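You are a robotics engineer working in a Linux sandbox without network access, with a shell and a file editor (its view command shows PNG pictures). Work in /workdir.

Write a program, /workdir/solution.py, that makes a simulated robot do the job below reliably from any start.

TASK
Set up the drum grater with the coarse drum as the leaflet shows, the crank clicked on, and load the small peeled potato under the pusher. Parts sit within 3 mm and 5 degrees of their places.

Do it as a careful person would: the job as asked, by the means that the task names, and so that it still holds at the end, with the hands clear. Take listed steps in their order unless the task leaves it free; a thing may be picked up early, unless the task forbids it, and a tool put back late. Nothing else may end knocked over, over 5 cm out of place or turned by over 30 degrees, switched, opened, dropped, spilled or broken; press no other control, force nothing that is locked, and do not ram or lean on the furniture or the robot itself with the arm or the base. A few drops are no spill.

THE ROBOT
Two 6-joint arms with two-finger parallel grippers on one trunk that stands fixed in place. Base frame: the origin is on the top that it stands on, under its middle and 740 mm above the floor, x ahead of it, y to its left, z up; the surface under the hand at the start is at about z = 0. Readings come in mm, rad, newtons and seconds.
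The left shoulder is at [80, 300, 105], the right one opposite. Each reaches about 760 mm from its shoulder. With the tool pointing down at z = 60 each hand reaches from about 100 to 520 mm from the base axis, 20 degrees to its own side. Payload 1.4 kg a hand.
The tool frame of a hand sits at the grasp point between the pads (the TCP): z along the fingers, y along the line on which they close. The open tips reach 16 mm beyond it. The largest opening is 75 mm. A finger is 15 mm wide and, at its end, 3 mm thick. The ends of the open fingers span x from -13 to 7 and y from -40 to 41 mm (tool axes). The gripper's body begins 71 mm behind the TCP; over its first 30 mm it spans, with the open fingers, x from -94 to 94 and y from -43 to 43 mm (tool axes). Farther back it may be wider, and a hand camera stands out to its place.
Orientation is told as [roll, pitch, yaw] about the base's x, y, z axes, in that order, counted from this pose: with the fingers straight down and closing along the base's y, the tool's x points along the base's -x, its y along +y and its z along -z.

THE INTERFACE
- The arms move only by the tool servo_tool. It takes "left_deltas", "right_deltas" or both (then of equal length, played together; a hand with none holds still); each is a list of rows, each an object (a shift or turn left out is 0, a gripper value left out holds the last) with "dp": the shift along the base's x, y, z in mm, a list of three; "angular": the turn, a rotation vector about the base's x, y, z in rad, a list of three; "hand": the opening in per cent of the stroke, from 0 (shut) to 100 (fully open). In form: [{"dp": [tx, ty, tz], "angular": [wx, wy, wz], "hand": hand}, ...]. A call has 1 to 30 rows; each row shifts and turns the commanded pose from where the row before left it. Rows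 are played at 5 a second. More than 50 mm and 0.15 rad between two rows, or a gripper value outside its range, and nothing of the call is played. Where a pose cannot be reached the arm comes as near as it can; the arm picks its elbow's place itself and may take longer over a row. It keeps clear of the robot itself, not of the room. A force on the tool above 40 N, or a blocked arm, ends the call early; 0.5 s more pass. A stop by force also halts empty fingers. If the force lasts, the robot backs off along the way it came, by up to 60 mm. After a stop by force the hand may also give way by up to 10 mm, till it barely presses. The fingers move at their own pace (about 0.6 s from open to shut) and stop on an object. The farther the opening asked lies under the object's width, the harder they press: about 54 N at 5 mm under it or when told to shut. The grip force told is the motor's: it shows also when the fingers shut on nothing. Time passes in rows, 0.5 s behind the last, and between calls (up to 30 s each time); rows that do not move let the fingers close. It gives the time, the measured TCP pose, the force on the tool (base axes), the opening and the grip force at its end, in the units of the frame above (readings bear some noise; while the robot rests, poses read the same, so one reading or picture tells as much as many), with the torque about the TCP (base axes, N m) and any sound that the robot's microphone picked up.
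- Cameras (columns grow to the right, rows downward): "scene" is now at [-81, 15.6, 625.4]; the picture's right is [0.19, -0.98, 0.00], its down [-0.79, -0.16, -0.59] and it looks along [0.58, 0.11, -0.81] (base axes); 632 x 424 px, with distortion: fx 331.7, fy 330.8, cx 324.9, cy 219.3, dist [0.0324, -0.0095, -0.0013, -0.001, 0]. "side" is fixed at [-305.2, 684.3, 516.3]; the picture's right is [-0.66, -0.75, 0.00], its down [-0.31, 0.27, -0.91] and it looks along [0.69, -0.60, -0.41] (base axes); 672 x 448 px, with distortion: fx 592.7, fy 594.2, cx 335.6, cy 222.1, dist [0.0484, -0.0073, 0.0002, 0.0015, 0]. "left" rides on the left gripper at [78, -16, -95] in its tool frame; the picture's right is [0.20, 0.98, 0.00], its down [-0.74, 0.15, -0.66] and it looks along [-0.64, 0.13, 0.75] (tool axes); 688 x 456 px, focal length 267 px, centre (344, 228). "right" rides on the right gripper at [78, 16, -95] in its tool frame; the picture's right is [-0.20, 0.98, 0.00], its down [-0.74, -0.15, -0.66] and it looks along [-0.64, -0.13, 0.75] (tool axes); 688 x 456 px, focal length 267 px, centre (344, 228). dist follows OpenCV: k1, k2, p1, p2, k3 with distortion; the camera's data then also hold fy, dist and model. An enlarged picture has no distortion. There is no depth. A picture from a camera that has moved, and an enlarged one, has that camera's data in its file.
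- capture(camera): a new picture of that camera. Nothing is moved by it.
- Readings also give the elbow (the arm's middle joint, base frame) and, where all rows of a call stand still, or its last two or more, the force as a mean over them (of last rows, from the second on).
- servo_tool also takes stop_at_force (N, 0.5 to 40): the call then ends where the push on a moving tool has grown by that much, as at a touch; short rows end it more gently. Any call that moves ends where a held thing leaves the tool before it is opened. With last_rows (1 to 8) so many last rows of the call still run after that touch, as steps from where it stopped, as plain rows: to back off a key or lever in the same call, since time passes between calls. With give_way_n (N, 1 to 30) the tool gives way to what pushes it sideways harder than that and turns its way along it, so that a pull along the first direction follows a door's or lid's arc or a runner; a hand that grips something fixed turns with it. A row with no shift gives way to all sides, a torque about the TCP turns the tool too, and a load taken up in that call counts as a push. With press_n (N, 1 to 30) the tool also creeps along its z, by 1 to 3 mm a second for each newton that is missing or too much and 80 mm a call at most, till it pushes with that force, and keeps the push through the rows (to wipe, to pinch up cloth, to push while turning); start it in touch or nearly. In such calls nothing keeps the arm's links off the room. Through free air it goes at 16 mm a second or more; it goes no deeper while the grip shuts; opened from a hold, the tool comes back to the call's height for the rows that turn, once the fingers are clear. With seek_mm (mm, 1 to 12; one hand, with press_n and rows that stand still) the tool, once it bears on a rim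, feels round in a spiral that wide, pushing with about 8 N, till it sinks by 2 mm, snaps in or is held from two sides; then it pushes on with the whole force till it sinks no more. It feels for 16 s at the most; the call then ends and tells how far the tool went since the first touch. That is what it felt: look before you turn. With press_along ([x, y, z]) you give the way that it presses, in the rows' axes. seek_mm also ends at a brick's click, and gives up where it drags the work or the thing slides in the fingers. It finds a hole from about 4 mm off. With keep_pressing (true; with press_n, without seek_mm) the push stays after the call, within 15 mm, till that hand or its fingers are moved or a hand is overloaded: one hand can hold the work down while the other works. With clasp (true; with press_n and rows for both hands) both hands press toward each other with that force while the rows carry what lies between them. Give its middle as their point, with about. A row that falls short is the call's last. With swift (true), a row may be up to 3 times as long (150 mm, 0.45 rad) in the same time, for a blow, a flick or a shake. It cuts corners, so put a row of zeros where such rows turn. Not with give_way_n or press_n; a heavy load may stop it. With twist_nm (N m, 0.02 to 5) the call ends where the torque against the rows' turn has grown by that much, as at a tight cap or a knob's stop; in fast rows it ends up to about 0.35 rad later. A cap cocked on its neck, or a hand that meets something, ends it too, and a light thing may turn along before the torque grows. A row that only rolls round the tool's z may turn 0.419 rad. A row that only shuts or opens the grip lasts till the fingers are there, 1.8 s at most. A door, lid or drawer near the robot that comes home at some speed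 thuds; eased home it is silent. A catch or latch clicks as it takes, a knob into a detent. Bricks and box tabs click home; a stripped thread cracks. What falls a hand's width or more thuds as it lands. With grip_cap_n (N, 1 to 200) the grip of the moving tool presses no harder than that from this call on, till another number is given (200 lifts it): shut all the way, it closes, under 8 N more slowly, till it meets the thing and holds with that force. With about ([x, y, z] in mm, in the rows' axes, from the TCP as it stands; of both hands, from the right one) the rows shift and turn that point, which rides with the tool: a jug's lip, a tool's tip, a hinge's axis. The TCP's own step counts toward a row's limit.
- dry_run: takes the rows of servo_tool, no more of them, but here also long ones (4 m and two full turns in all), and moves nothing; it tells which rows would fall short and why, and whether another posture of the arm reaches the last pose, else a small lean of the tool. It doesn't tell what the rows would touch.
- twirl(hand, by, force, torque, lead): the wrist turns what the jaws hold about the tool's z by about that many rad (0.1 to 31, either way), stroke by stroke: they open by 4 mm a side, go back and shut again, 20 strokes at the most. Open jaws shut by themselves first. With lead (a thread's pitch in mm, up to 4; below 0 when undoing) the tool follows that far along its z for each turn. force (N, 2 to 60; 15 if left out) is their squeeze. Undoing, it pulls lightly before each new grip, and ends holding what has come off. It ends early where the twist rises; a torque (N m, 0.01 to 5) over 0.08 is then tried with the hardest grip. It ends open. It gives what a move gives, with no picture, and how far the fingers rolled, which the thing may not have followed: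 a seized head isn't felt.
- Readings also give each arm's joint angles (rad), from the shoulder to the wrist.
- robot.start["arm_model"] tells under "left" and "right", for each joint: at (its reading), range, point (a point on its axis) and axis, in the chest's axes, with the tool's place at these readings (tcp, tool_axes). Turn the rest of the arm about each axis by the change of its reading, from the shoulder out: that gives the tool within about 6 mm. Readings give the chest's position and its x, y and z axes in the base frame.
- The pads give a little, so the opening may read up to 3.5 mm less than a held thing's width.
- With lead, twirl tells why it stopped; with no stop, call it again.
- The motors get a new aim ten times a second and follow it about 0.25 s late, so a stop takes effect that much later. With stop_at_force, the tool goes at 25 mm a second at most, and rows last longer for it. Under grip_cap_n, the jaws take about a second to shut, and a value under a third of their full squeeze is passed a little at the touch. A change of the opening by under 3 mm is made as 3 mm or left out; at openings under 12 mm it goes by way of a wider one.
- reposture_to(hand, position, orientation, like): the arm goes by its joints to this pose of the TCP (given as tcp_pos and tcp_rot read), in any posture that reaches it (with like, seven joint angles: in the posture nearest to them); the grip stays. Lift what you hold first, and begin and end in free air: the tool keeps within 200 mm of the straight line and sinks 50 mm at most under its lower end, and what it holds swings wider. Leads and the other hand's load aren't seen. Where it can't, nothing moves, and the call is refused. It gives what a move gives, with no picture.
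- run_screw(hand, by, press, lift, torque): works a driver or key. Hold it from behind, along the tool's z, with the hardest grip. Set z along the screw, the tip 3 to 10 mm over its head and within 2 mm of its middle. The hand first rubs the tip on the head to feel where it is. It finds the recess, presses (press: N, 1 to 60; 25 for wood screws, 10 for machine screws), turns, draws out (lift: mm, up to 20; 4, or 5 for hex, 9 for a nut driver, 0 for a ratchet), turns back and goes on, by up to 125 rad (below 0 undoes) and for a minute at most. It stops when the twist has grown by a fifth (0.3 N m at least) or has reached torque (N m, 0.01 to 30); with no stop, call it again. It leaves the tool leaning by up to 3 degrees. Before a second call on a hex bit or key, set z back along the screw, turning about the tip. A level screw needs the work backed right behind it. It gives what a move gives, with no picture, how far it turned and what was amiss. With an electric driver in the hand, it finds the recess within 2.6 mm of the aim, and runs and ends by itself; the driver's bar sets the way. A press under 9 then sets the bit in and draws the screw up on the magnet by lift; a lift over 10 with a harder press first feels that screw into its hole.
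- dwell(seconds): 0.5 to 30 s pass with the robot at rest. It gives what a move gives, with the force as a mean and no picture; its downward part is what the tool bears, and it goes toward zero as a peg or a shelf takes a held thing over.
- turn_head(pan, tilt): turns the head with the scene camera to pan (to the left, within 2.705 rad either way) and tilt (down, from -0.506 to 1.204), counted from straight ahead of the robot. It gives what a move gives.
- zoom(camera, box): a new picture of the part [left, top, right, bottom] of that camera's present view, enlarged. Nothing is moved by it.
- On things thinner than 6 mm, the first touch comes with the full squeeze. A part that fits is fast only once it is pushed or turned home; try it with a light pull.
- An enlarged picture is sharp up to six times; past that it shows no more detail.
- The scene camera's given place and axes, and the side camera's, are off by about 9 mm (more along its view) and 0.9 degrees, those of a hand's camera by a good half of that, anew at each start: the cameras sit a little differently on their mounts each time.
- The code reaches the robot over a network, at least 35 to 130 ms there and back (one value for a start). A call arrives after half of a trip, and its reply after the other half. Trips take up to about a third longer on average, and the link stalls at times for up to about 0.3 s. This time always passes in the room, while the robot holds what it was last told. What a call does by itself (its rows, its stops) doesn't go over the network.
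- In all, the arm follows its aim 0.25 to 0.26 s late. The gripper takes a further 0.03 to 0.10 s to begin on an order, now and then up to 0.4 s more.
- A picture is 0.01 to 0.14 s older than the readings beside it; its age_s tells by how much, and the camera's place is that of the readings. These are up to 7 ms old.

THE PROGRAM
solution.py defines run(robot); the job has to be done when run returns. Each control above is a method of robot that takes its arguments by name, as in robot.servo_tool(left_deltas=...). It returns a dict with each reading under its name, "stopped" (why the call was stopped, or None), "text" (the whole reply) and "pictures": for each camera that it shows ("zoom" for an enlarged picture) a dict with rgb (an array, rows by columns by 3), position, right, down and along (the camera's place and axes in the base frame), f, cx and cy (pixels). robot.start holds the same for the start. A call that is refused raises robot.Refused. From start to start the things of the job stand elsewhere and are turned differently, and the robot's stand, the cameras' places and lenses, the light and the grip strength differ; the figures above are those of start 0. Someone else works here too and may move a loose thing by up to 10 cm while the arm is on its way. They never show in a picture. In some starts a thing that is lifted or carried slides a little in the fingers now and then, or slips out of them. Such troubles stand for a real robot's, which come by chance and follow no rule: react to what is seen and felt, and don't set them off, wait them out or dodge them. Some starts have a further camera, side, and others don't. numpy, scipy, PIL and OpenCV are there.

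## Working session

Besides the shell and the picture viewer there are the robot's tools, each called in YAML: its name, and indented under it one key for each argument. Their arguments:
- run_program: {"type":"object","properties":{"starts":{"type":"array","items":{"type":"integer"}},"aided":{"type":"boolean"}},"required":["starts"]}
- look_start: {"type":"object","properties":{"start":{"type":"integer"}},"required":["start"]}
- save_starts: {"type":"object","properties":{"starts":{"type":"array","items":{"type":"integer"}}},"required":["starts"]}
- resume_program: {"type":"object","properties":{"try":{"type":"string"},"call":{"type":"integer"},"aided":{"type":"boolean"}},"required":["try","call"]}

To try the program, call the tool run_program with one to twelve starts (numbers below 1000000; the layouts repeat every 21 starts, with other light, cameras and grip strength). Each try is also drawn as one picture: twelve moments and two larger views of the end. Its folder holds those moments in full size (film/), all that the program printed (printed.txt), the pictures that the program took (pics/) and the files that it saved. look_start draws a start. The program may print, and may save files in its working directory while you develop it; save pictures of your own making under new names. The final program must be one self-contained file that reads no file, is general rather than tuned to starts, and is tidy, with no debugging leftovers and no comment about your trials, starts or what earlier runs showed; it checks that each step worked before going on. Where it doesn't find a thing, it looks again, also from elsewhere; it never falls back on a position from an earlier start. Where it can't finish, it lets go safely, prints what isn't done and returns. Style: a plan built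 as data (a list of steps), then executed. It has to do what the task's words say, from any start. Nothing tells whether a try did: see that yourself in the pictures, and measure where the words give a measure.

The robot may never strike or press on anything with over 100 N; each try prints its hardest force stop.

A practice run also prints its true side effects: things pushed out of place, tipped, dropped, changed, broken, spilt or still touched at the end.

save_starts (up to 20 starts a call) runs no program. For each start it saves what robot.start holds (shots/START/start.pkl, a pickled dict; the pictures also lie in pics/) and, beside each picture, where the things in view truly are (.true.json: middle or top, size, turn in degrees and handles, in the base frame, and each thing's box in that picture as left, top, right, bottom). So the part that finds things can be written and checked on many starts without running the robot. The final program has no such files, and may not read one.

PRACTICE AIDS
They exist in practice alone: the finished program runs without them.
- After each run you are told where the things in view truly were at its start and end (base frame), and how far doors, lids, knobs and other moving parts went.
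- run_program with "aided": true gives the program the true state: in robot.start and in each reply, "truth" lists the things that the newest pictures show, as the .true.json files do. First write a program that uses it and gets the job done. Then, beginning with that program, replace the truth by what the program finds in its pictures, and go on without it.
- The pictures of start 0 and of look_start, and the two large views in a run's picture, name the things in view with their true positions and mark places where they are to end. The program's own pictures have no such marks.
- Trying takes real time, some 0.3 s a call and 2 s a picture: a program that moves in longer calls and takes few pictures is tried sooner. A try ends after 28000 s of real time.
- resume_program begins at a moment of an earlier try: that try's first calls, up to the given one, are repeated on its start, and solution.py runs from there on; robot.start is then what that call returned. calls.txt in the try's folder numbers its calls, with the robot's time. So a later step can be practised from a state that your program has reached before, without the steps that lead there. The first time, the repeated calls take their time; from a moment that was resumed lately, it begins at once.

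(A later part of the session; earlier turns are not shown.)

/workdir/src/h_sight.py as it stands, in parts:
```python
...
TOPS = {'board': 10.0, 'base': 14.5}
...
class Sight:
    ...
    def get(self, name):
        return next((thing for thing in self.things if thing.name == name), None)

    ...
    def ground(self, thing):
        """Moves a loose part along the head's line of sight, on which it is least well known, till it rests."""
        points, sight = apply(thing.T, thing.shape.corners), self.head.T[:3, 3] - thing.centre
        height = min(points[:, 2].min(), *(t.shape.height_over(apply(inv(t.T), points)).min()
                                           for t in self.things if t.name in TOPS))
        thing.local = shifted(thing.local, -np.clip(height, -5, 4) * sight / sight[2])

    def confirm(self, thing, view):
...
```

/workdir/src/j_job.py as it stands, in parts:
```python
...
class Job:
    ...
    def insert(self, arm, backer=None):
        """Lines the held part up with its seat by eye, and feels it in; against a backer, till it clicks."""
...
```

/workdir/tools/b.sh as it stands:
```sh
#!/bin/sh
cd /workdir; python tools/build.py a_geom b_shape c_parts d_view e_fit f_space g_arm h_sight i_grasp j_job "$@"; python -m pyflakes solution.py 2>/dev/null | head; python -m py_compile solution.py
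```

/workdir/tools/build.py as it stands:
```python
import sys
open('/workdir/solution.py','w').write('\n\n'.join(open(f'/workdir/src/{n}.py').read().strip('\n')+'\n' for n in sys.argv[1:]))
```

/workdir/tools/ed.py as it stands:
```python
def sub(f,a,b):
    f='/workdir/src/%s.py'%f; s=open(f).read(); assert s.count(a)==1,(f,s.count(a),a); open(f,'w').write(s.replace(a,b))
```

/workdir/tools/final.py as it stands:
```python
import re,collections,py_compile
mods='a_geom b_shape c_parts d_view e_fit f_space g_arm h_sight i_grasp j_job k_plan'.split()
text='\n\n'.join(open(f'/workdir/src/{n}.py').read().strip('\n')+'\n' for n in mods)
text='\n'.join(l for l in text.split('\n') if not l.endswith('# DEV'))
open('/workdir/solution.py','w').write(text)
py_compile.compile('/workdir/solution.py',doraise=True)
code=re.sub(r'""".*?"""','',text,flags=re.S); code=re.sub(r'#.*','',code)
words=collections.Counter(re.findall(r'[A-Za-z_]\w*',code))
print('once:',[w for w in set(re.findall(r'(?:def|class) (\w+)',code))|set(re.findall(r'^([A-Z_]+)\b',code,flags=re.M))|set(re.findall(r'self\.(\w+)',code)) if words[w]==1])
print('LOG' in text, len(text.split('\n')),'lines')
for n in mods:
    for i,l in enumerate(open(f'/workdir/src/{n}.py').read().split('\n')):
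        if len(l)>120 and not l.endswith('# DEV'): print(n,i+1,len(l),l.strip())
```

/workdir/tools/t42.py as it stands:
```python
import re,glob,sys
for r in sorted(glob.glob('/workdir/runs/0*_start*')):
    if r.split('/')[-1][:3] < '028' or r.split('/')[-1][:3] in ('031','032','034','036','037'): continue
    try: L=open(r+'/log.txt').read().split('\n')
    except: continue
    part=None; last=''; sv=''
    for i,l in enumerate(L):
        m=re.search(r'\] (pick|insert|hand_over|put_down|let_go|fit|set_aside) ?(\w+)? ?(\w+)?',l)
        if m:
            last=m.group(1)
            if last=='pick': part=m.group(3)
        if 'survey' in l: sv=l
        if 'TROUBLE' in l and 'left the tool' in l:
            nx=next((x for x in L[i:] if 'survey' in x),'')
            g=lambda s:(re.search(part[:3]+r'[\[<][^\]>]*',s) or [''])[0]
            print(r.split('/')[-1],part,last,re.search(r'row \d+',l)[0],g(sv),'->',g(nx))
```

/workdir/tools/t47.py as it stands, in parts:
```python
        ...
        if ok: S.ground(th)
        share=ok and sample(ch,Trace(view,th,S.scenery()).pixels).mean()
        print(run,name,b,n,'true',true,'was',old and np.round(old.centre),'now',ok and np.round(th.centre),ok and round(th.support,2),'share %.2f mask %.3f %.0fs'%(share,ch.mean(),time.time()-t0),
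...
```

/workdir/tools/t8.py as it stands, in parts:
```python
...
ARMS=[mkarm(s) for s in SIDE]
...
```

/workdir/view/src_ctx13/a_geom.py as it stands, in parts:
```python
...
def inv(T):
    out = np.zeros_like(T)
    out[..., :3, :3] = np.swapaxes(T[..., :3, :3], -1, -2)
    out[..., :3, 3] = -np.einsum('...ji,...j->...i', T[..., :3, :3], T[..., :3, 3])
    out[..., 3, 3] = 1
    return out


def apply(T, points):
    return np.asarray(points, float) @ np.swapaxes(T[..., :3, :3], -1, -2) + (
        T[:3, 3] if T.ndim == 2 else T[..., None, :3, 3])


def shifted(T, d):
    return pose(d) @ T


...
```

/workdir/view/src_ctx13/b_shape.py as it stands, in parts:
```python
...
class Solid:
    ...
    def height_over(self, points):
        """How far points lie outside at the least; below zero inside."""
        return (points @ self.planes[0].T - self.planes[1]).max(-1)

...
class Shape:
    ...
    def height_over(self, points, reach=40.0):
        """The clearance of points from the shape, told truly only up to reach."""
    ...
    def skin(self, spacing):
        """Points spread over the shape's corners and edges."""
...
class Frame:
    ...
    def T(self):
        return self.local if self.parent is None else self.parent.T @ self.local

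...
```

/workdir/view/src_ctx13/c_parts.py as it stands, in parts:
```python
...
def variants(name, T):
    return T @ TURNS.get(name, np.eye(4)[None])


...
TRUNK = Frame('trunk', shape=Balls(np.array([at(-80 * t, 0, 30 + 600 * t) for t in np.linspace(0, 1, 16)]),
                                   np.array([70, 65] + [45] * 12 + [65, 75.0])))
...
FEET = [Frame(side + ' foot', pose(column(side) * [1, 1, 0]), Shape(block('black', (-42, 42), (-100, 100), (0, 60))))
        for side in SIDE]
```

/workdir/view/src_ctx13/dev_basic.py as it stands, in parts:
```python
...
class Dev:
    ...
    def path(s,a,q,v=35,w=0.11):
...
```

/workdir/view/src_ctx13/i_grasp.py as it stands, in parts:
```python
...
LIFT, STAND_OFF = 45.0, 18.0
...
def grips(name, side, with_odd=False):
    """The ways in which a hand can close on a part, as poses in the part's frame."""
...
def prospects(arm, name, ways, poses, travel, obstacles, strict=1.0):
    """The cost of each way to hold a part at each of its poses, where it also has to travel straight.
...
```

View /workdir/view/a.jpg

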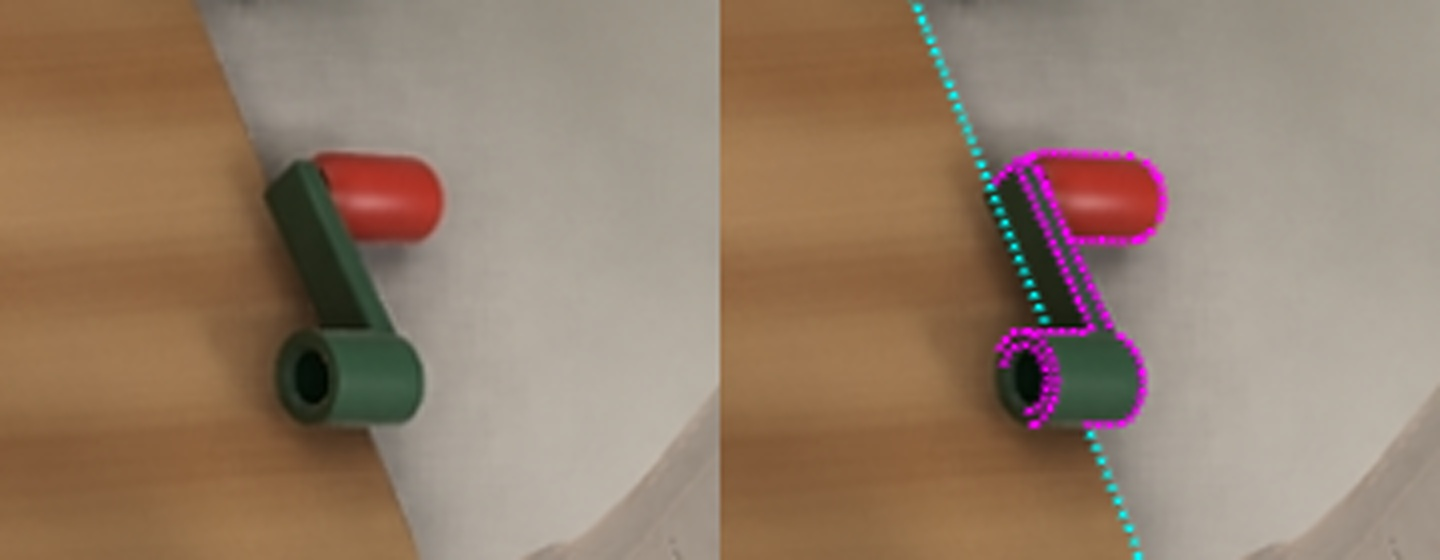

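```bash
cd /workdir; export OMP_NUM_THREADS=1; grep -n "def skin" -A14 src/b_shape.py; python - <<'EOF'
import sys; sys.path.insert(0,'tools')
from ed import sub
sub('h_sight','''        points, sight = apply(thing.T, thing.shape.corners), self.head.T[:3, 3] - thing.centre
        height = min(points[:, 2].min(), *(t.shape.height_over(apply(inv(t.T), points)).min()
                                           for t in self.things if t.name in TOPS))
        thing.local = shifted(thing.local, -np.clip(height, -5, 4) * sight / sight[2])
''','''        sight = self.head.T[:3, 3] - thing.centre
        for sinking in (4, 0, 0, 0):
            points = apply(thing.T, np.vstack([thing.shape.corners, thing.shape.skin(6)]))
            height = min(points[:, 2].min(), *(t.shape.height_over(apply(inv(t.T), points)).min()
                                               for t in self.things if t.name in TOPS))
            thing.local = shifted(thing.local, -np.clip(height, -5, sinking) * sight / sight[2])
''')
EOF
tools/full.sh; cd tools; python - <<'EOF'
s=open('t47.py').read()
s=s.replace("""        share=ok and""","""        if ok and os.environ.get('GRIP'):
            obs=[o for o in S.things if o is not th]+[TRUNK,*FEET]
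            print('   grips',[[int(np.isfinite(prospects(a,name,grips(name,a.side,odd),variants(name,th.T),LIFT*Z,obs,st)).sum()) for odd,st in((False,1),(False,.2),(True,.3))] for a in ARMS],np.round(th.T[2,:3],2))
        share=ok and""")
open('t47.py','w').write(s)
EOF
GRIP=1 python t47.py 039_start1014:bowl:1:7:12 039_start1010:crank:122:130 039_start1010:crank:114:122 039_start1009:housing:22:33 039_start1009:bowl:8:13; cat t45.py
```

```text
134:    def skin(self, spacing):
135-        """Points spread over the shape's corners and edges."""
136-        a, b = np.concatenate([s.wires for s in self.solids]).transpose(1, 0, 2)
137-        points = np.concatenate([np.linspace(p, q, int(np.linalg.norm(q - p) / spacing * 2) + 2) for p, q in zip(a, b)])
138-        chosen, distance = [], np.linalg.norm(points - self.centre, axis=1) + spacing
139-        while distance.max() > 0.6 * spacing:
140-            chosen.append(points[distance.argmax()])
141-            distance = np.minimum(distance, np.linalg.norm(points - chosen[-1], axis=1))
142-        return np.array(chosen)
143-
144-
145-class Bowl(Shape):
146-    """A round shape that is open at the top, so that a finger can reach in."""
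147-
148-    def __init__(self, colour, profile):
   grips [[20, 21, 228], [7, 7, 111]] [-0.15  0.22  0.96]
039_start1014 bowl 1 7 true None was [ 423. -410.   42.] now [428.  70.  39.] 0.66 share 1.00 mask 0.058 8s DIFF
   grips [[18, 23, 231], [7, 9, 107]] [-0.13  0.24  0.96]
039_start1014 bowl 1 12 true None was [ 299. -233.   46.] now [428.  69.  39.] 0.67 share 1.00 mask 0.095 7s DIFF
   grips [[0, 0, 0], [19, 28, 48]] [-0.22  0.97  0.02]
039_start1010 crank 122 130 true None was [ 220. -369.    9.] now [ 216. -364.   17.] 0.71 share 1.00 mask 0.024 13s DIFF
   grips [[0, 0, 0], [6, 9, 27]] [-0.01 -0.99  0.16]
039_start1010 crank 114 122 true None was [ 201. -377.   12.] now [ 198. -374.   17.] 0.68 share 1.00 mask 0.062 3s DIFF
   grips [[0, 0, 0], [4, 4, 35]] [-1.    0.    0.01]
039_start1009 housing 22 33 true None was [163. 570.  37.] now [ 180. -636.   41.] 0.69 share 1.00 mask 0.224 23s DIFF
   grips [[51, 60, 440], [8, 11, 69]] [0.03 0.   1.  ]
039_start1009 bowl 8 13 true None was [427. 159.  25.] now [419. 156.  34.] 0.77 share 1.00 mask 0.057 4s DIFF
# Monte Carlo: can a dropped part be gripped?  python t45.py parts count
from t8 import *
import collections
LAY='0 1 2 4 6 8 9 10 11 12 15 16 17 24 28'.split()
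def level(th,spot):
    return max([TOPS[t.name] for t in th if t.name in TOPS and t.shape.height_over(apply(inv(t.T),[at(*spot[:2],5)]))[0]<0],default=0.0)
def drops(name,count,seed=0):
    rng=np.random.default_rng(seed)
    for n in LAY:
        th,fixed=world(n); get=lambda k:[t for t in th if t.name==k][0]
        fixed+=cradles(th); y=np.mean([t.T[1,3] for t in th if t.name=='board'])
        get('base').local=pose((max(275,min(get('base').T[0,3],335)),y,0),rot(-Z*math.pi/2))
        for k,seat in SEATS.items():
            if k==name: break
            get(k).attach(get(seat.on),get(seat.on).T@seat.local)
        thing=get(name); origin=thing.centre.copy(); goal=(get(SEATS[name].on).T@SEATS[name].local)[:3,3]
        others=[t for t in th if t is not thing]+fixed; solid=[o for o in others if o.name!='board']
        for c in range(count):
            for _ in range(50):
                t=0 if rng.random()<0.5 else rng.uniform(0,0.7)
                a=origin+t*(goal-origin); b=a+rng.normal(0,45,3)
                ups=[u for us in RESTS[name][:2] for u in us]; up=unit(ups[rng.integers(len(ups))]); yaw=rng.uniform(0,6.28)
                ok=None
                for s in np.linspace(0,1,16):
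                    p=a+s*(b-a); T=resting(thing.shape,up,at(*p[:2],0),yaw)
                    pts=apply(T,thing.shape.skin(10))
                    T=shifted(T,max(level(th,T@np.append(thing.shape.centre,1)),0)*Z)
                    pts=apply(T,thing.shape.skin(10))
                    if min(o.shape.height_over(apply(inv(o.T),pts)).min() for o in solid)>0: ok=T
                    elif ok is not None: break
                if ok is not None: break
            if ok is None: continue
            thing.local=ok
            yield n,thing,others,up
def best(thing,obs,strict=0.3):
    return min(prospects(arm,thing.name,grips(thing.name,arm.side,True),variants(thing.name,thing.T),LIFT*Z,obs,strict).min() for arm in ARMS)
if __name__=='__main__':
  for name in sys.argv[1].split(','):
    t0=time.time(); C=collections.Counter()
    for n,thing,obs,up in drops(name,int(sys.argv[2])):
        C['all']+=1
        if np.isfinite(best(thing,obs)): continue
        near=[o for o in obs if np.linalg.norm(o.centre-thing.centre)<o.shape.radius+200] if 0 else obs
        helps=[o.name for o in obs if o.name not in ('board','trunk') and np.linalg.norm((o.T[:3,3]-thing.centre)[:2])<330 and np.isfinite(best(thing,[p for p in obs if o not in p.lineage()]))]
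        kind='part' if any(h in SEATS and not [o for o in obs if o.name==h][0].parent for h in helps) else 'fixed' if helps else 'many' if np.isfinite(best(thing,[o for o in obs if o.name=='board'])) else 'reach'
        C[kind]+=1
        if os.environ.get('V'): print('  ',n,name,np.round(thing.centre),np.round(up,1),round(yaw_of(thing.T)/DEG),kind,helps,flush=True)
    print(name,dict(C),'%.0fs'%(time.time()-t0),flush=True)
```

```bash
cd /workdir/tools; export OMP_NUM_THREADS=1; (V=1 timeout 560 python t45.py housing,bowl 8 > ../view/o1.txt 2>&1 &); V=1 timeout 560 python t45.py pusher,crank,pin,drum 6; sleep 5; cat ../view/o1.txt
```

```text
pusher {'all': 90} 11s
crank {'all': 90} 23s
   1 pin [ 218. -228.    7.] [-0.1  0.   1. ] 166 fixed ['base', 'housing', 'right foot']
   6 pin [ 296. -253.    7.] [-0.1  0.   1. ] 32 fixed ['base', 'housing']
   12 pin [ 185. -302.    7.] [-0.1  0.   1. ] -149 reach []
   24 pin [ 155. -304.    7.] [-0.1  0.   1. ] 156 reach []
pin {'all': 90, 'fixed': 2, 'reach': 2} 393s
drum {'all': 90} 56s
housing {'all': 120} 21s
bowl {'all': 120} 63s
```

```bash
cd /workdir/tools; export OMP_NUM_THREADS=1; python t42.py 2>&1 | tail -40 | cut -c1-220
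```

```text
029_start47 crank insert row 8 cra[254,-438,21 -> cra[309,-348,22
030_start45 crank insert row 5 cra[320,-448,21 -> 
030_start45 crank put_down row 10  -> cra[447,-384,13
030_start51 pusher pick row 9 pus[452,-276,47 -> pus[453,-293,47
030_start53 housing pick row 9 hou[442,-195,88 -> hou[446,-192,88
033_start41 bowl insert row 21 bow[353,190,34 -> bow[320,-83,41
033_start41 crank pick row 11 cra[265,-447,21 -> cra[259,-464,21
033_start41 crank insert row 10 cra[302,-376,21 -> 
033_start55 pusher insert row 18 pus[448,-341,47 -> pus[426,-254,36
033_start55 pusher insert row 11 pus[426,-254,36 -> 
033_start58 bowl insert row 17 bow[338,194,34 -> bow<0.0 1.0
033_start59 crank insert row 9 cra[315,-288,21 -> cra[245,-137,17
035_start61 pusher insert row 4 pus[419,-324,48 -> pus[417,-324,47
035_start64 crank pick row 11 cra[244,-433,21 -> cra[241,-434,21
038_start67 housing pick row 11 hou[418,-161,88 -> hou[466,-244,41
038_start68 crank insert row 8 cra[254,-438,21 -> cra[375,-382,22
038_start68 crank pick row 10 cra[375,-382,22 -> cra[383,-377,22
038_start68 pusher pick row 10 pus[216,-534,43 -> 
038_start68 pusher pick row 8 pus[215,-541,37 -> 
```

```bash
cd /workdir; export OMP_NUM_THREADS=1; python tools/final.py | tail -8; tools/b.sh dev_log k_plan dev_d3 dev_run; python -c "import ast;ast.parse(open('solution.py').read())"
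```

```text
once: ['__getitem__', '__len__']
False 2855 lines
i_grasp 33 122 + [(at(z=z), across, width, (5, 9.5)) for z, across, width in ((12, X, 50), (12, Y, 48), (112, X, 58), (145, X, 58))],
```

run_program:
  starts: [1016,1017,1018,1019,1020]
  aided: true

```text
start 1016: the program ran to its end; ended at 2343 s after 1689 calls; force stops 0; side effects: none; picture: runs/040_start1016/film.png
truly, at the start (base frame, mm): drum grater base middle [250.0, -138.0, 52.0], turned -86.0 degrees; small steel bowl middle [359.0, 184.0, 34.0], turned -91.0 degrees; grater housing middle [408.0, -125.0, 41.0], turned 121.0 degrees; locking pin middle [231.0, -318.0, 31.0], turned -88.0 degrees; coarse grating drum middle [253.0, 57.0, 41.0], turned 46.0 degrees; small peeled potato middle [171.0, 210.0, 20.0], turned 20.0 degrees; potato pusher middle [397.0, -537.0, 42.0], turned 14.0 degrees; grater crank middle [244.0, -441.0, 21.0], turned -2.0 degrees; sev press leaflet middle [557.0, -323.0, 133.0], turned -90.0 degrees; orange napkin middle [274.0, 369.0, 17.0], its own corners [[375.0, 436.0, 1.0], [328.0, 362.0, 1.0], [208.0, 280.0, 1.0], [163.0, 383.0, 1.0]], 28% lying open; housing board middle [300.0, -385.0, 13.0], turned -92.0 degrees; drum grater leaflet middle [557.0, 176.0, 133.0], turned -86.0 degrees; drum board middle [310.0, 114.0, 12.0], turned -91.0 degrees; fine grating drum middle [358.0, 55.0, 41.0], turned 46.0 degrees
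truly, at the end (base frame, mm): drum grater base middle [279.0, -134.0, 52.0], turned -90.0 degrees; small steel bowl middle [280.0, -99.0, 38.0], turned -70.0 degrees; grater housing middle [280.0, -178.0, 158.0], turned -88.0 degrees; locking pin middle [274.0, -179.0, 91.0], turned -88.0 degrees; coarse grating drum middle [280.0, -182.0, 141.0], turned -176.0 degrees; small peeled potato middle [280.0, -177.0, 190.0], turned 62.0 degrees; potato pusher middle [278.0, -178.0, 249.0], turned 92.0 degrees; grater crank middle [281.0, -248.0, 116.0], turned -167.0 degrees; orange napkin middle [274.0, 369.0, 17.0], its own corners [[375.0, 436.0, 1.0], [328.0, 362.0, 1.0], [208.0, 280.0, 1.0], [163.0, 383.0, 1.0]], 28% lying open; housing board middle [321.0, -375.0, 13.0], turned -95.0 degrees

start 1017: the program ran to its end; ended at 2177 s after 1630 calls; force stops 1, the hardest at 45 N; side effects: dg pusher was dropped, not set down; dg bowl was dropped, not set down; dg drum was dropped, not set down; dg housing was dropped, not set down; picture: runs/040_start1017/film.png
truly, at the start (base frame, mm): drum grater base middle [337.0, 54.0, 52.0], turned 166.0 degrees; small steel bowl middle [406.0, 346.0, 35.0], turned -90.0 degrees; grater housing middle [429.0, -149.0, 88.0], turned -89.0 degrees; locking pin middle [286.0, -159.0, 31.0], turned -86.0 degrees; coarse grating drum middle [303.0, 216.0, 41.0], turned 90.0 degrees; small peeled potato middle [296.0, 344.0, 31.0], turned -70.0 degrees; potato pusher middle [452.0, -276.0, 47.0], turned 57.0 degrees; grater crank middle [304.0, -281.0, 21.0], turned 1.0 degrees; fine grating drum middle [408.0, 216.0, 41.0], turned 90.0 degrees; drum board middle [358.0, 274.0, 12.0], turned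 -90.0 degrees; housing board middle [358.0, -223.0, 13.0], turned -89.0 degrees; drum grater leaflet middle [616.0, 283.0, 133.0], turned -86.0 degrees; sev press leaflet middle [607.0, -173.0, 133.0], turned -90.0 degrees; orange napkin middle [324.0, 519.0, 17.0], its own corners [[425.0, 587.0, 1.0], [378.0, 512.0, 1.0], [258.0, 430.0, 1.0], [213.0, 533.0, 1.0]], 28% lying open
truly, at the end (base frame, mm): drum grater base middle [280.0, 33.0, 52.0], turned -90.0 degrees; small steel bowl middle [281.0, 69.0, 38.0], turned -31.0 degrees; grater housing middle [280.0, -11.0, 158.0], turned -88.0 degrees; locking pin middle [275.0, -12.0, 91.0], turned -89.0 degrees; coarse grating drum middle [281.0, -15.0, 141.0], turned 1.0 degrees; small peeled potato middle [280.0, -11.0, 188.0], turned -143.0 degrees; potato pusher middle [281.0, -12.0, 245.0], turned 92.0 degrees; grater crank middle [281.0, -81.0, 116.0], turned -169.0 degrees; orange napkin middle [324.0, 519.0, 17.0], its own corners [[425.0, 586.0, 1.0], [378.0, 512.0, 1.0], [258.0, 430.0, 1.0], [213.0, 533.0, 1.0]], 28% lying open

start 1018: the program ran to its end; ended at 2476 s after 1733 calls; force stops 0; side effects: dg housing was dropped, not set down; dg pusher was dropped, not set down; dg bowl was dropped, not set down; picture: runs/040_start1018/film.png
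truly, at the start (base frame, mm): drum grater base middle [367.0, 24.0, 52.0], turned 176.0 degrees; small steel bowl middle [406.0, 346.0, 35.0], turned -90.0 degrees; grater housing middle [425.0, -147.0, 88.0], turned -90.0 degrees; locking pin middle [282.0, -155.0, 31.0], turned -87.0 degrees; coarse grating drum middle [303.0, 216.0, 41.0], turned 90.0 degrees; small peeled potato middle [220.0, 276.0, 21.0], turned -175.0 degrees; potato pusher middle [448.0, -320.0, 47.0], turned 58.0 degrees; grater crank middle [298.0, -277.0, 21.0], turned 0.0 degrees; fine grating drum middle [408.0, 216.0, 41.0], turned 90.0 degrees; drum board middle [358.0, 274.0, 12.0], turned -90.0 degrees; housing board middle [353.0, -220.0, 13.0], turned -90.0 degrees; drum grater leaflet middle [615.0, 327.0, 133.0], turned -86.0 degrees; sev press leaflet middle [607.0, -173.0, 133.0], turned -90.0 degrees; orange napkin middle [324.0, 519.0, 17.0], its own corners [[425.0, 587.0, 1.0], [378.0, 512.0, 1.0], [258.0, 430.0, 1.0], [213.0, 533.0, 1.0]], 28% lying open
truly, at the end (base frame, mm): drum grater base middle [291.0, 31.0, 52.0], turned -90.0 degrees; small steel bowl middle [291.0, 69.0, 38.0], turned 176.0 degrees; grater housing middle [291.0, -12.0, 158.0], turned -91.0 degrees; locking pin middle [286.0, -13.0, 91.0], turned -92.0 degrees; coarse grating drum middle [291.0, -16.0, 141.0], turned -180.0 degrees; small peeled potato middle [293.0, -14.0, 190.0], turned 162.0 degrees; potato pusher middle [290.0, -12.0, 248.0], turned 88.0 degrees; grater crank middle [288.0, -82.0, 116.0], turned -175.0 degrees; orange napkin middle [324.0, 519.0, 17.0], its own corners [[425.0, 587.0, 1.0], [378.0, 512.0, 1.0], [258.0, 430.0, 1.0], [213.0, 533.0, 1.0]], 28% lying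 open

start 1019: the program ran to its end; ended at 1393 s after 700 calls; force stops 0; side effects: none; picture: runs/040_start1019/film.png
truly, at the start (base frame, mm): drum grater base middle [334.0, 36.0, 52.0], turned 14.0 degrees; small steel bowl middle [406.0, 346.0, 35.0], turned -90.0 degrees; grater housing middle [442.0, -195.0, 88.0], turned -133.0 degrees; locking pin middle [286.0, -152.0, 31.0], turned -89.0 degrees; coarse grating drum middle [303.0, 216.0, 41.0], turned 90.0 degrees; small peeled potato middle [224.0, 283.0, 22.0], turned -80.0 degrees; potato pusher middle [394.0, -324.0, 47.0], turned 169.0 degrees; grater crank middle [298.0, -275.0, 21.0], turned -2.0 degrees; fine grating drum middle [408.0, 216.0, 41.0], turned 90.0 degrees; drum board middle [358.0, 274.0, 12.0], turned -90.0 degrees; housing board middle [354.0, -219.0, 13.0], turned -92.0 degrees; drum grater leaflet middle [619.0, 309.0, 133.0], turned -91.0 degrees; sev press leaflet middle [607.0, -173.0, 133.0], turned -90.0 degrees; orange napkin middle [324.0, 519.0, 17.0], its own corners [[425.0, 587.0, 1.0], [378.0, 512.0, 1.0], [258.0, 430.0, 1.0], [213.0, 533.0, 1.0]], 28% lying open
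truly, at the end (base frame, mm): drum grater base middle [284.0, 31.0, 52.0], turned -90.0 degrees; small steel bowl middle [284.0, 68.0, 38.0], turned -87.0 degrees; grater housing middle [493.0, 26.0, 31.0], turned -24.0 degrees; locking pin middle [286.0, -152.0, 31.0], turned -89.0 degrees; coarse grating drum middle [303.0, 216.0, 41.0], turned 90.0 degrees; small peeled potato middle [223.0, 283.0, 22.0], turned -80.0 degrees; potato pusher middle [394.0, -324.0, 47.0], turned 169.0 degrees; grater crank middle [298.0, -275.0, 21.0], turned -2.0 degrees; orange napkin middle [324.0, 519.0, 17.0], its own corners [[425.0, 587.0, 1.0], [378.0, 512.0, 1.0], [258.0, 430.0, 1.0], [213.0, 533.0, 1.0]], 28% lying open

start 1020: the program ran to its end; ended at 1070 s after 809 calls; force stops 0; side effects: none; picture: runs/040_start1020/film.png
truly, at the start (base frame, mm): drum grater base middle [256.0, -137.0, 52.0], turned -91.0 degrees; small steel bowl middle [354.0, 193.0, 34.0], turned -87.0 degrees; grater housing middle [380.0, -120.0, 41.0], turned -114.0 degrees; locking pin middle [235.0, -319.0, 31.0], turned -88.0 degrees; coarse grating drum middle [259.0, 58.0, 41.0], turned 48.0 degrees; small peeled potato middle [224.0, 163.0, 31.0], turned 126.0 degrees; potato pusher middle [340.0, -527.0, 44.0], turned 110.0 degrees; grater crank middle [250.0, -442.0, 21.0], turned -1.0 degrees; sev press leaflet middle [557.0, -323.0, 133.0], turned -90.0 degrees; orange napkin middle [274.0, 369.0, 17.0], its own corners [[375.0, 436.0, 1.0], [328.0, 362.0, 1.0], [208.0, 280.0, 1.0], [163.0, 383.0, 1.0]], 28% lying open; housing board middle [305.0, -384.0, 13.0], turned -91.0 degrees; drum grater leaflet middle [564.0, 140.0, 133.0],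 turned -90.0 degrees; drum board middle [310.0, 118.0, 12.0], turned -87.0 degrees; fine grating drum middle [364.0, 63.0, 41.0], turned 48.0 degrees
truly, at the end (base frame, mm): drum grater base middle [256.0, -137.0, 52.0], turned -91.0 degrees; small steel bowl middle [257.0, -100.0, 38.0], turned -141.0 degrees; grater housing middle [256.0, -182.0, 158.0], turned -91.0 degrees; locking pin middle [275.0, -252.0, 12.0], turned 81.0 degrees; coarse grating drum middle [259.0, 58.0, 41.0], turned 52.0 degrees; small peeled potato middle [224.0, 163.0, 31.0], turned 126.0 degrees; potato pusher middle [340.0, -528.0, 44.0], turned 110.0 degrees; grater crank middle [251.0, -441.0, 21.0], turned -1.0 degrees; orange napkin middle [274.0, 369.0, 17.0], its own corners [[375.0, 436.0, 1.0], [328.0, 362.0, 1.0], [208.0, 280.0, 1.0], [163.0, 383.0, 1.0]], 28% lying open; housing board middle [306.0, -384.0, 13.0], turned -91.0 degrees
```

```bash
cd /workdir/tools; for s in 1016 1017 1018 1019 1020; do echo "== $s"; grep -E "DROPPED|TRUTH|TROUBLE|CRASH|left the tool|force" ../runs/040_start$s/log.txt | cut -c1-170 | head -70; done
```

```text
== 1016
  [31 56s 118r] TROUBLE the base is not where it was
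    [124 176s 272r] DROPPED bowl [420. 204. 177.]
    [124 176s 272r] TROUBLE dropped
[139 188s 294r] TRUTH bowl [410.0, 198.0, 34.0] 0 seen [411. 198.  34.] up [0.01 0.01 1.  ] 0.7
    [219 294s 450r] DROPPED housing [412. -75. 253.]
    [219 294s 450r] TROUBLE dropped
[234 308s 484r] TRUTH housing [427.0, -34.0, 41.0] 90 seen [427. -34.  42.] up [1.   0.01 0.01] 0.7
    [254 351s 529r] DROPPED housing [429.  22. 223.]
    [254 351s 529r] TROUBLE dropped
[270 366s 559r] TRUTH housing [441.0, 10.0, 48.0] 85 seen [441.  10.  48.] up [ 0.99 -0.15  0.09] 0.69
  [315 461s 690r] TRUTH housing [136.0, 93.0, 78.0] 0 seen [136.  94.  78.] up [0.01 0.   1.  ] 0.69
    [330 489s 712r] TROUBLE the housing is turned otherwise than it seemed
[346 506s 733r] TRUTH housing [136.0, 93.0, 78.0] 0 seen [136.  94.  78.] up [ 0.02 -0.    1.  ] 0.69
    [390 570s 816r] TROUBLE the right hand cannot reach there
[406 577s 838r] TRUTH housing [211.0, -509.0, 223.0] 7 seen [ 211. -510.  223.] up [-0.01  0.12  0.99] 0.69
    [541 760s 1090r] DROPPED pin [ 385. -216.  288.]
    [541 760s 1090r] TROUBLE dropped
[556 772s 1109r] TRUTH pin [419.0, -123.0, 7.0] 96 seen [ 420. -123.    8.] up [-0.04  0.03  1.  ] 0.69
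  [582 835s 1251r] TROUBLE the pin lies askew in the fingers
[616 915s 1353r] TRUTH pin [149.0, -54.0, 7.0] 96 seen [149. -53.   7.] up [-0.08  0.02  1.  ] 0.77
    [787 1148s 1638r] DROPPED drum [309.  -0. 192.]
    [787 1148s 1638r] TROUBLE dropped
[803 1164s 1663r] TRUTH drum [304.0, 30.0, 38.0] 92 seen [304.  30.  38.] up [-0.03  0.08  1.  ] 0.69
  [834 1210s 1718r] TROUBLE the drum lies askew in the fingers
[860 1254s 1779r] TRUTH drum [366.0, 276.0, 31.0] 100 seen [365. 277.  31.] up [-0.17  0.06  0.98] 0.58
    [1054 1517s 2103r] DROPPED crank [ 304. -288.  149.]
    [1054 1517s 2103r] TROUBLE dropped
[1079 1551s 2144r] TRUTH crank [287.0, -289.0, 21.0] 90 seen [ 287. -290.   21.] up [ 0.   -1.    0.01] 0.64
    [1092 1586s 2179r] TROUBLE the right hand is held off the crank
[1108 1600s 2198r] TRUTH crank [301.0, -284.0, 21.0] 90 seen [ 301. -285.   21.] up [-0.   -1.   -0.02] 0.64
    . opening 23.5 <<1132 stopped in row 9 (right hand): the held thing left the tool; the commanded pose is now the measured one>>
    [1132 1635s 2234r] TROUBLE a move ended early: stopped in row 9 (right hand): the held thing left the tool; the commanded pose is now the measured one
[1147 1647s 2254r] TRUTH crank [299.0, -287.0, 21.0] 90 seen [ 299. -288.   21.] up [ 0.   -1.   -0.01] 0.63
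    [1164 1679s 2282r] TROUBLE the right hand is held off the crank
[1180 1693s 2313r] TRUTH crank [314.0, -282.0, 21.0] 90 seen [ 314. -282.   21.] up [-0.01 -1.   -0.02] 0.53
    [1206 1754s 2395r] DROPPED crank [ 310. -326.   94.]
    [1206 1754s 2395r] TROUBLE dropped
[1221 1765s 2414r] TRUTH crank [361.0, -320.0, 21.0] 90 seen [ 360. -320.   21.] up [-0.02  1.   -0.02] 0.67
    [1345 1939s 2670r] DROPPED potato [285.  -0. 274.]
    [1345 1939s 2670r] TROUBLE dropped
[1360 1957s 2694r] TRUTH potato [253.0, 68.0, 32.0] 101 seen [253.  69.  32.] up [ 0.04 -0.01  1.  ] 0.61
    [1495 2119s 2907r] DROPPED pusher [ 411. -277.  286.]
    [1495 2119s 2907r] TROUBLE dropped
[1510 2130s 2924r] TRUTH pusher [455.0, -335.0, 44.0] 24 seen [ 454. -336.   44.] up [0.03 0.4  0.92] 0.61
    [1537 2166s 2959r] DROPPED pusher [ 457. -336.   88.]
    [1537 2166s 2959r] TROUBLE dropped
[1552 2178s 2984r] TRUTH pusher [454.0, -343.0, 44.0] 24 seen [ 453. -343.   45.] up [0.03 0.39 0.92] 0.62
== 1017
  [31 48s 107r] TROUBLE the base is not where it was
    [137 184s 294r] DROPPED bowl [421. 304. 188.]
    [137 184s 294r] TROUBLE dropped
[152 194s 314r] TRUTH bowl [431.0, 377.0, 35.0] 0 seen [431. 377.  34.] up [0.02 0.01 1.  ] 0.74
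    [240 297s 464r] DROPPED housing [ 370. -103.  243.]
    [240 297s 464r] TROUBLE dropped
[256 313s 496r] TRUTH housing [435.0, -213.0, 51.0] 90 seen [ 435. -213.   52.] up [-1.   -0.    0.01] 0.72
    [284 358s 547r] DROPPED housing [ 408. -101.  187.]
    [284 358s 547r] TROUBLE dropped
[299 370s 571r] TRUTH housing [410.0, -108.0, 51.0] 90 seen [ 409. -109.   52.] up [-1.   -0.    0.01] 0.69
  [321 406s 618r] TROUBLE the housing lies askew in the fingers
[350 468s 711r] TRUTH housing [412.0, -111.0, 51.0] 90 seen [ 411. -112.   52.] up [-1.   -0.    0.01] 0.71
    [499 712s 1065r] DROPPED pin [ 275. -160.  246.]
    [499 712s 1065r] TROUBLE dropped
[515 731s 1089r] TRUTH pin [237.0, -214.0, 13.0] 106 seen [ 235. -215.   14.] up [-0.3  -0.03  0.95] 0.6
    [696 964s 1389r] DROPPED drum [339. 151. 193.]
    [696 964s 1389r] TROUBLE dropped
[738 1028s 1468r] TRUTH drum [372.0, 49.0, 28.0] 92 seen [372.  48.  29.] up [-0.04 -0.12  0.99] 0.65
    . opening 20.8 <<886 stopped in row 9 (right hand): the held thing left the tool; the commanded pose is now the measured one>>
    [886 1270s 1814r] TROUBLE a move ended early: stopped in row 9 (right hand): the held thing left the tool; the commanded pose is now the measured one
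    . opening 20.8 <<919 stopped in row 7 (right hand): the held thing left the tool; the commanded pose is now the measured one>>
    [919 1324s 1886r] TROUBLE a move ended early: stopped in row 7 (right hand): the held thing left the tool; the commanded pose is now the measured one
    [954 1392s 1982r] DROPPED crank [ 305. -298.   68.]
    [954 1392s 1982r] TROUBLE dropped
[969 1402s 1998r] TRUTH crank [275.0, -309.0, 21.0] 90 seen [ 275. -310.   21.] up [0.01 1.   0.01] 0.65
    [1018 1466s 2077r] DROPPED crank [ 314. -135.  139.]
    [1018 1466s 2077r] TROUBLE dropped
[1041 1494s 2112r] TRUTH crank [306.0, -203.0, 21.0] 90 seen [ 306. -204.   21.] up [-0.02  1.   -0.01] 0.68
    [1239 1736s 2430r] DROPPED potato [419. 152. 337.]
    [1239 1736s 2430r] TROUBLE dropped
[1254 1753s 2449r] TRUTH potato [468.0, 119.0, 20.0] 104 seen [466. 118.  22.] up [-0.02  0.01  1.  ] 0.78
    [1413 1934s 2682r] TROUBLE the pusher is turned otherwise than it seemed
    . <<1456 stopped in row 9 (right hand): the held thing left the tool; the commanded pose is now the measured one>>
    [1457 1979s 2733r] DROPPED pusher [ 506. -259.  178.]
    [1457 1979s 2733r] TROUBLE dropped
  . <<1461 right hand out of reach, approached as far as the arm can: row 3 (row 3: the arm can't take that pose from this posture; short by 22.0 mm and 0.035 rad) | stop
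  [1461 1985s 2739r] TROUBLE a move ended early: stopped in row 3 (right hand): the force on the tool passed its limit at 45 N (the readings are from after the stop); the
[1473 1995s 2756r] TRUTH pusher [477.0, -398.0, 28.0] 85 seen [ 477. -399.   28.] up [ 1.   -0.01  0.07] 0.79
    [1514 2041s 2805r] DROPPED pusher [ 513. -274.  271.]
    [1514 2041s 2805r] TROUBLE dropped
[1529 2054s 2824r] TRUTH pusher [431.0, -229.0, 38.0] 85 seen [ 430. -230.   39.] up [ 1.   -0.04  0.06] 0.63
== 1018
  [31 48s 102r] TROUBLE the base is not where it was
    [121 170s 269r] DROPPED bowl [451. 179. 233.]
    [121 170s 269r] TROUBLE dropped
[136 182s 288r] TRUTH bowl [485.0, 228.0, 32.0] 14 seen [487. 228.  31.] up [-0.23  0.01  0.97] 0.68
    . <<221 stopped in row 7 (left hand): the held thing left the tool; the commanded pose is now the measured one>>
    [221 290s 441r] TROUBLE a move ended early: stopped in row 7 (left hand): the held thing left the tool; the commanded pose is now the measured one
    [264 351s 520r] DROPPED housing [ 386. -155.  143.]
    [264 351s 520r] TROUBLE dropped
[279 364s 549r] TRUTH housing [391.0, -119.0, 51.0] 90 seen [ 390. -119.   51.] up [-1.  0. -0.] 0.64
    [312 424s 600r] DROPPED housing [374. -38. 252.]
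    [312 424s 600r] TROUBLE dropped
[328 442s 628r] TRUTH housing [305.0, -99.0, 47.0] 80 seen [ 304. -100.   49.] up [-0.07  0.98  0.17] 0.63
    [342 471s 653r] TROUBLE the housing is turned otherwise than it seemed
[357 486s 674r] TRUTH housing [305.0, -99.0, 47.0] 80 seen [ 306. -102.   47.] up [ 0.06 -0.98  0.17] 0.63
    [370 505s 689r] TROUBLE the housing is turned otherwise than it seemed
[386 518s 710r] TRUTH housing [305.0, -99.0, 47.0] 80 seen [ 305. -100.   47.] up [-0.05  0.98  0.17] 0.63
    [526 762s 1078r] DROPPED pin [ 331. -207.  108.]
    [526 762s 1078r] TROUBLE dropped
[541 773s 1094r] TRUTH pin [303.0, -244.0, 17.0] 96 seen [ 303. -246.   17.] up [-0.09 -0.02  1.  ] 0.56
  [595 867s 1233r] TRUTH pin [362.0, -452.0, 7.0] 96 seen [ 361. -451.   10.] up [ 0.03 -0.03  1.  ] 0.72
    [765 1106s 1557r] DROPPED drum [293. 101. 153.]
    [765 1106s 1557r] TROUBLE dropped
[816 1201s 1670r] TRUTH drum [296.0, 67.0, 59.0] 135 seen [297.  66.  56.] up [-0.72  0.29  0.64] 0.58
  [850 1248s 1752r] TROUBLE the drum lies askew in the fingers
[909 1354s 1894r] TRUTH drum [296.0, 67.0, 58.0] 135 seen [298.  62.  53.] up [-0.72 -0.    0.69] 0.46
    [1111 1625s 2226r] DROPPED crank [ 322. -159.  121.]
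    [1111 1625s 2226r] TROUBLE dropped
[1134 1655s 2264r] TRUTH crank [306.0, -257.0, 21.0] 90 seen [ 306. -257.   21.] up [-0.01 -1.   -0.02] 0.69
    [1157 1720s 2347r] DROPPED crank [ 253. -321.   64.]
    [1157 1720s 2347r] TROUBLE dropped
[1172 1732s 2366r] TRUTH crank [267.0, -295.0, 21.0] 90 seen [ 266. -295.   21.] up [-0.   -1.   -0.01] 0.7
  [1220 1817s 2481r] TRUTH crank [266.0, -294.0, 21.0] 90 seen [ 266. -294.   21.] up [-0.02 -1.    0.  ] 0.64
    [1405 2060s 2835r] DROPPED potato [316.  88. 305.]
    [1405 2060s 2835r] TROUBLE dropped
[1421 2080s 2859r] TRUTH potato [349.0, 189.0, 32.0] 37 seen [351. 189.  32.] up [-0.02  0.04  1.  ] 0.62
    [1522 2204s 3007r] DROPPED pusher [ 449. -323.   94.]
    [1522 2204s 3007r] TROUBLE dropped
[1537 2217s 3027r] TRUTH pusher [446.0, -316.0, 47.0] 0 seen [ 445. -317.   47.] up [-0.  0.  1.] 0.72
    [1567 2255s 3068r] DROPPED pusher [ 466. -225.  241.]
    [1567 2255s 3068r] TROUBLE dropped
[1582 2268s 3091r] TRUTH pusher [497.0, -277.0, 37.0] 65 seen [ 495. -276.   38.] up [-0.02 -0.91  0.41] 0.66
    [1603 2302s 3121r] TROUBLE the fingers did not close on the pusher
[1619 2318s 3139r] TRUTH pusher [497.0, -276.0, 37.0] 65 seen [ 498. -278.   36.] up [ 0.   -0.91  0.42] 0.66
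== 1019
  [31 51s 109r] TROUBLE the base is not where it was
    [135 187s 308r] DROPPED bowl [392. 373. 119.]
    [135 187s 308r] TROUBLE dropped
[150 196s 328r] TRUTH bowl [401.0, 359.0, 35.0] 0 seen [402. 360.  34.] up [ 0.02 -0.    1.  ] 0.76
    [252 322s 494r] DROPPED housing [326. -31. 226.]
    [252 322s 494r] TROUBLE dropped
[268 342s 529r] TRUTH housing [493.0, 26.0, 31.0] 90 seen [481.  26.  44.] up [1.   0.06 0.05] 0.4
    [274 368s 550r] TROUBLE the housing is not where it was
[290 384s 584r] TRUTH housing [493.0, 26.0, 31.0] 90 seen [482.  26.  45.] up [-1.   -0.06  0.06] 0.4
    [295 412s 605r] TROUBLE the housing is not where it was
[366 605s 856r] TRUTH housing [493.0, 26.0, 31.0] 90 seen None up None None
  [366 605s 856r] TROUBLE the housing is not to be seen
[423 749s 1044r] TRUTH housing [493.0, 26.0, 31.0] 90 seen [ 231. -574.   81.] up [-0.08 -0.02 -1.  ] 0.59
    [429 759s 1055r] TROUBLE the housing is not where it was
[471 852s 1175r] TRUTH housing [493.0, 26.0, 31.0] 90 seen [198.  29.  79.] up [-0.03  0.01 -1.  ] 0.37
    [477 874s 1200r] TROUBLE the housing is not where it was
[540 1020s 1389r] TRUTH housing [493.0, 26.0, 31.0] 90 seen [202. 672.  30.] up [ 0.08 -1.   -0.  ] 0.58
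  [540 1020s 1390r] TROUBLE no hand gets at the housing
[577 1094s 1500r] TRUTH housing [493.0, 26.0, 31.0] 90 seen [521.  73.  83.] up [ 0.06 -0.07 -1.  ] 0.45
    [583 1110s 1518r] TROUBLE the housing is not where it was
[643 1264s 1718r] TRUTH housing [493.0, 26.0, 31.0] 90 seen [261. 622.  71.] up [-0.01 -0.35  0.94] 0.43
    [647 1271s 1724r] TROUBLE the housing is not where it was
[700 1393s 1874r] TRUTH housing [493.0, 26.0, 31.0] 90 seen [  69. -231.   81.] up [ 0.1   0.07 -0.99] 0.42
== 1020
    [56 76s 154r] DROPPED bowl [385. 233. 143.]
    [56 76s 154r] TROUBLE dropped
[71 88s 175r] TRUTH bowl [384.0, 226.0, 34.0] 0 seen [384. 227.  34.] up [-0.  0.  1.] 0.74
    [164 191s 320r] DROPPED housing [ 381. -119.   89.]
    [164 191s 320r] TROUBLE dropped
[179 203s 349r] TRUTH housing [380.0, -120.0, 41.0] 90 seen [ 380. -121.   41.] up [ 1. -0. -0.] 0.75
    [202 240s 394r] DROPPED housing [ 392. -102.  113.]
    [202 240s 394r] TROUBLE dropped
[217 252s 421r] TRUTH housing [409.0, -112.0, 31.0] 90 seen [ 407. -112.   32.] up [ 0. -1.  0.] 0.69
    [241 290s 464r] TROUBLE the housing is not where it was
    . <<242 stopped in row 1 (right hand): the held thing left the tool; the commanded pose is now the measured one>> opening 0.0
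[257 307s 497r] TRUTH housing [411.0, -99.0, 31.0] 90 seen [410. -99.  32.] up [ 0.01 -1.   -0.  ] 0.7
  [298 358s 572r] TROUBLE the housing lies askew in the fingers
[334 425s 659r] TRUTH housing [414.0, -97.0, 31.0] 90 seen [413. -97.  32.] up [ 0.01 -1.    0.  ] 0.7
  [368 472s 727r] TROUBLE the housing lies askew in the fingers
[403 539s 824r] TRUTH housing [418.0, -94.0, 31.0] 90 seen [417. -94.  32.] up [ 0.01 -1.    0.  ] 0.69
  [434 583s 892r] TROUBLE the housing lies askew in the fingers
[468 646s 988r] TRUTH housing [74.0, -128.0, 31.0] 90 seen [  73. -128.   32.] up [-0.01 -1.   -0.01] 0.74
    [621 846s 1258r] DROPPED pin [ 236. -319.   79.]
    [621 846s 1258r] TROUBLE dropped
[636 857s 1277r] TRUTH pin [275.0, -252.0, 12.0] 85 seen [ 270. -250.   20.] up [0.06 0.05 1.  ] 0.65
    [654 884s 1308r] TROUBLE the right hand is held off the pin
[671 897s 1331r] TRUTH pin [275.0, -252.0, 12.0] 85 seen [ 274. -252.   13.] up [0.07 0.22 0.97] 0.65
  [671 897s 1347r] TROUBLE no hand gets at the pin
[681 897s 1369r] TRUTH pin [275.0, -252.0, 12.0] 85 seen [ 270. -250.   20.] up [0.05 0.04 1.  ] 0.67
    [699 942s 1401r] TROUBLE the right hand is held off the pin
[716 955s 1424r] TRUTH pin [275.0, -252.0, 12.0] 85 seen [ 274. -252.   13.] up [0.06 0.22 0.97] 0.67
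  [716 955s 1436r] TROUBLE no hand gets at the pin
[726 955s 1454r] TRUTH pin [275.0, -252.0, 12.0] 85 seen [ 270. -250.   20.] up [0.05 0.06 1.  ] 0.67
    [739 991s 1482r] TROUBLE the right hand is held off the pin
[756 1004s 1504r] TRUTH pin [275.0, -252.0, 12.0] 85 seen [ 274. -252.   14.] up [ 0.06 -0.23 -0.97] 0.67
  [756 1004s 1516r] TROUBLE no hand gets at the pin
[766 1004s 1534r] TRUTH pin [275.0, -252.0, 12.0] 85 seen [ 270. -250.   20.] up [0.06 0.05 1.  ] 0.66
    [783 1044s 1562r] TROUBLE the right hand is held off the pin
[799 1056s 1585r] TRUTH pin [275.0, -252.0, 12.0] 85 seen [ 274. -252.   13.] up [0.06 0.22 0.97] 0.66
  [799 1056s 1597r] TROUBLE no hand gets at the pin
[809 1056s 1616r] TRUTH pin [275.0, -252.0, 12.0] 85 seen [ 270. -250.   20.] up [0.06 0.04 1.  ] 0.67
```

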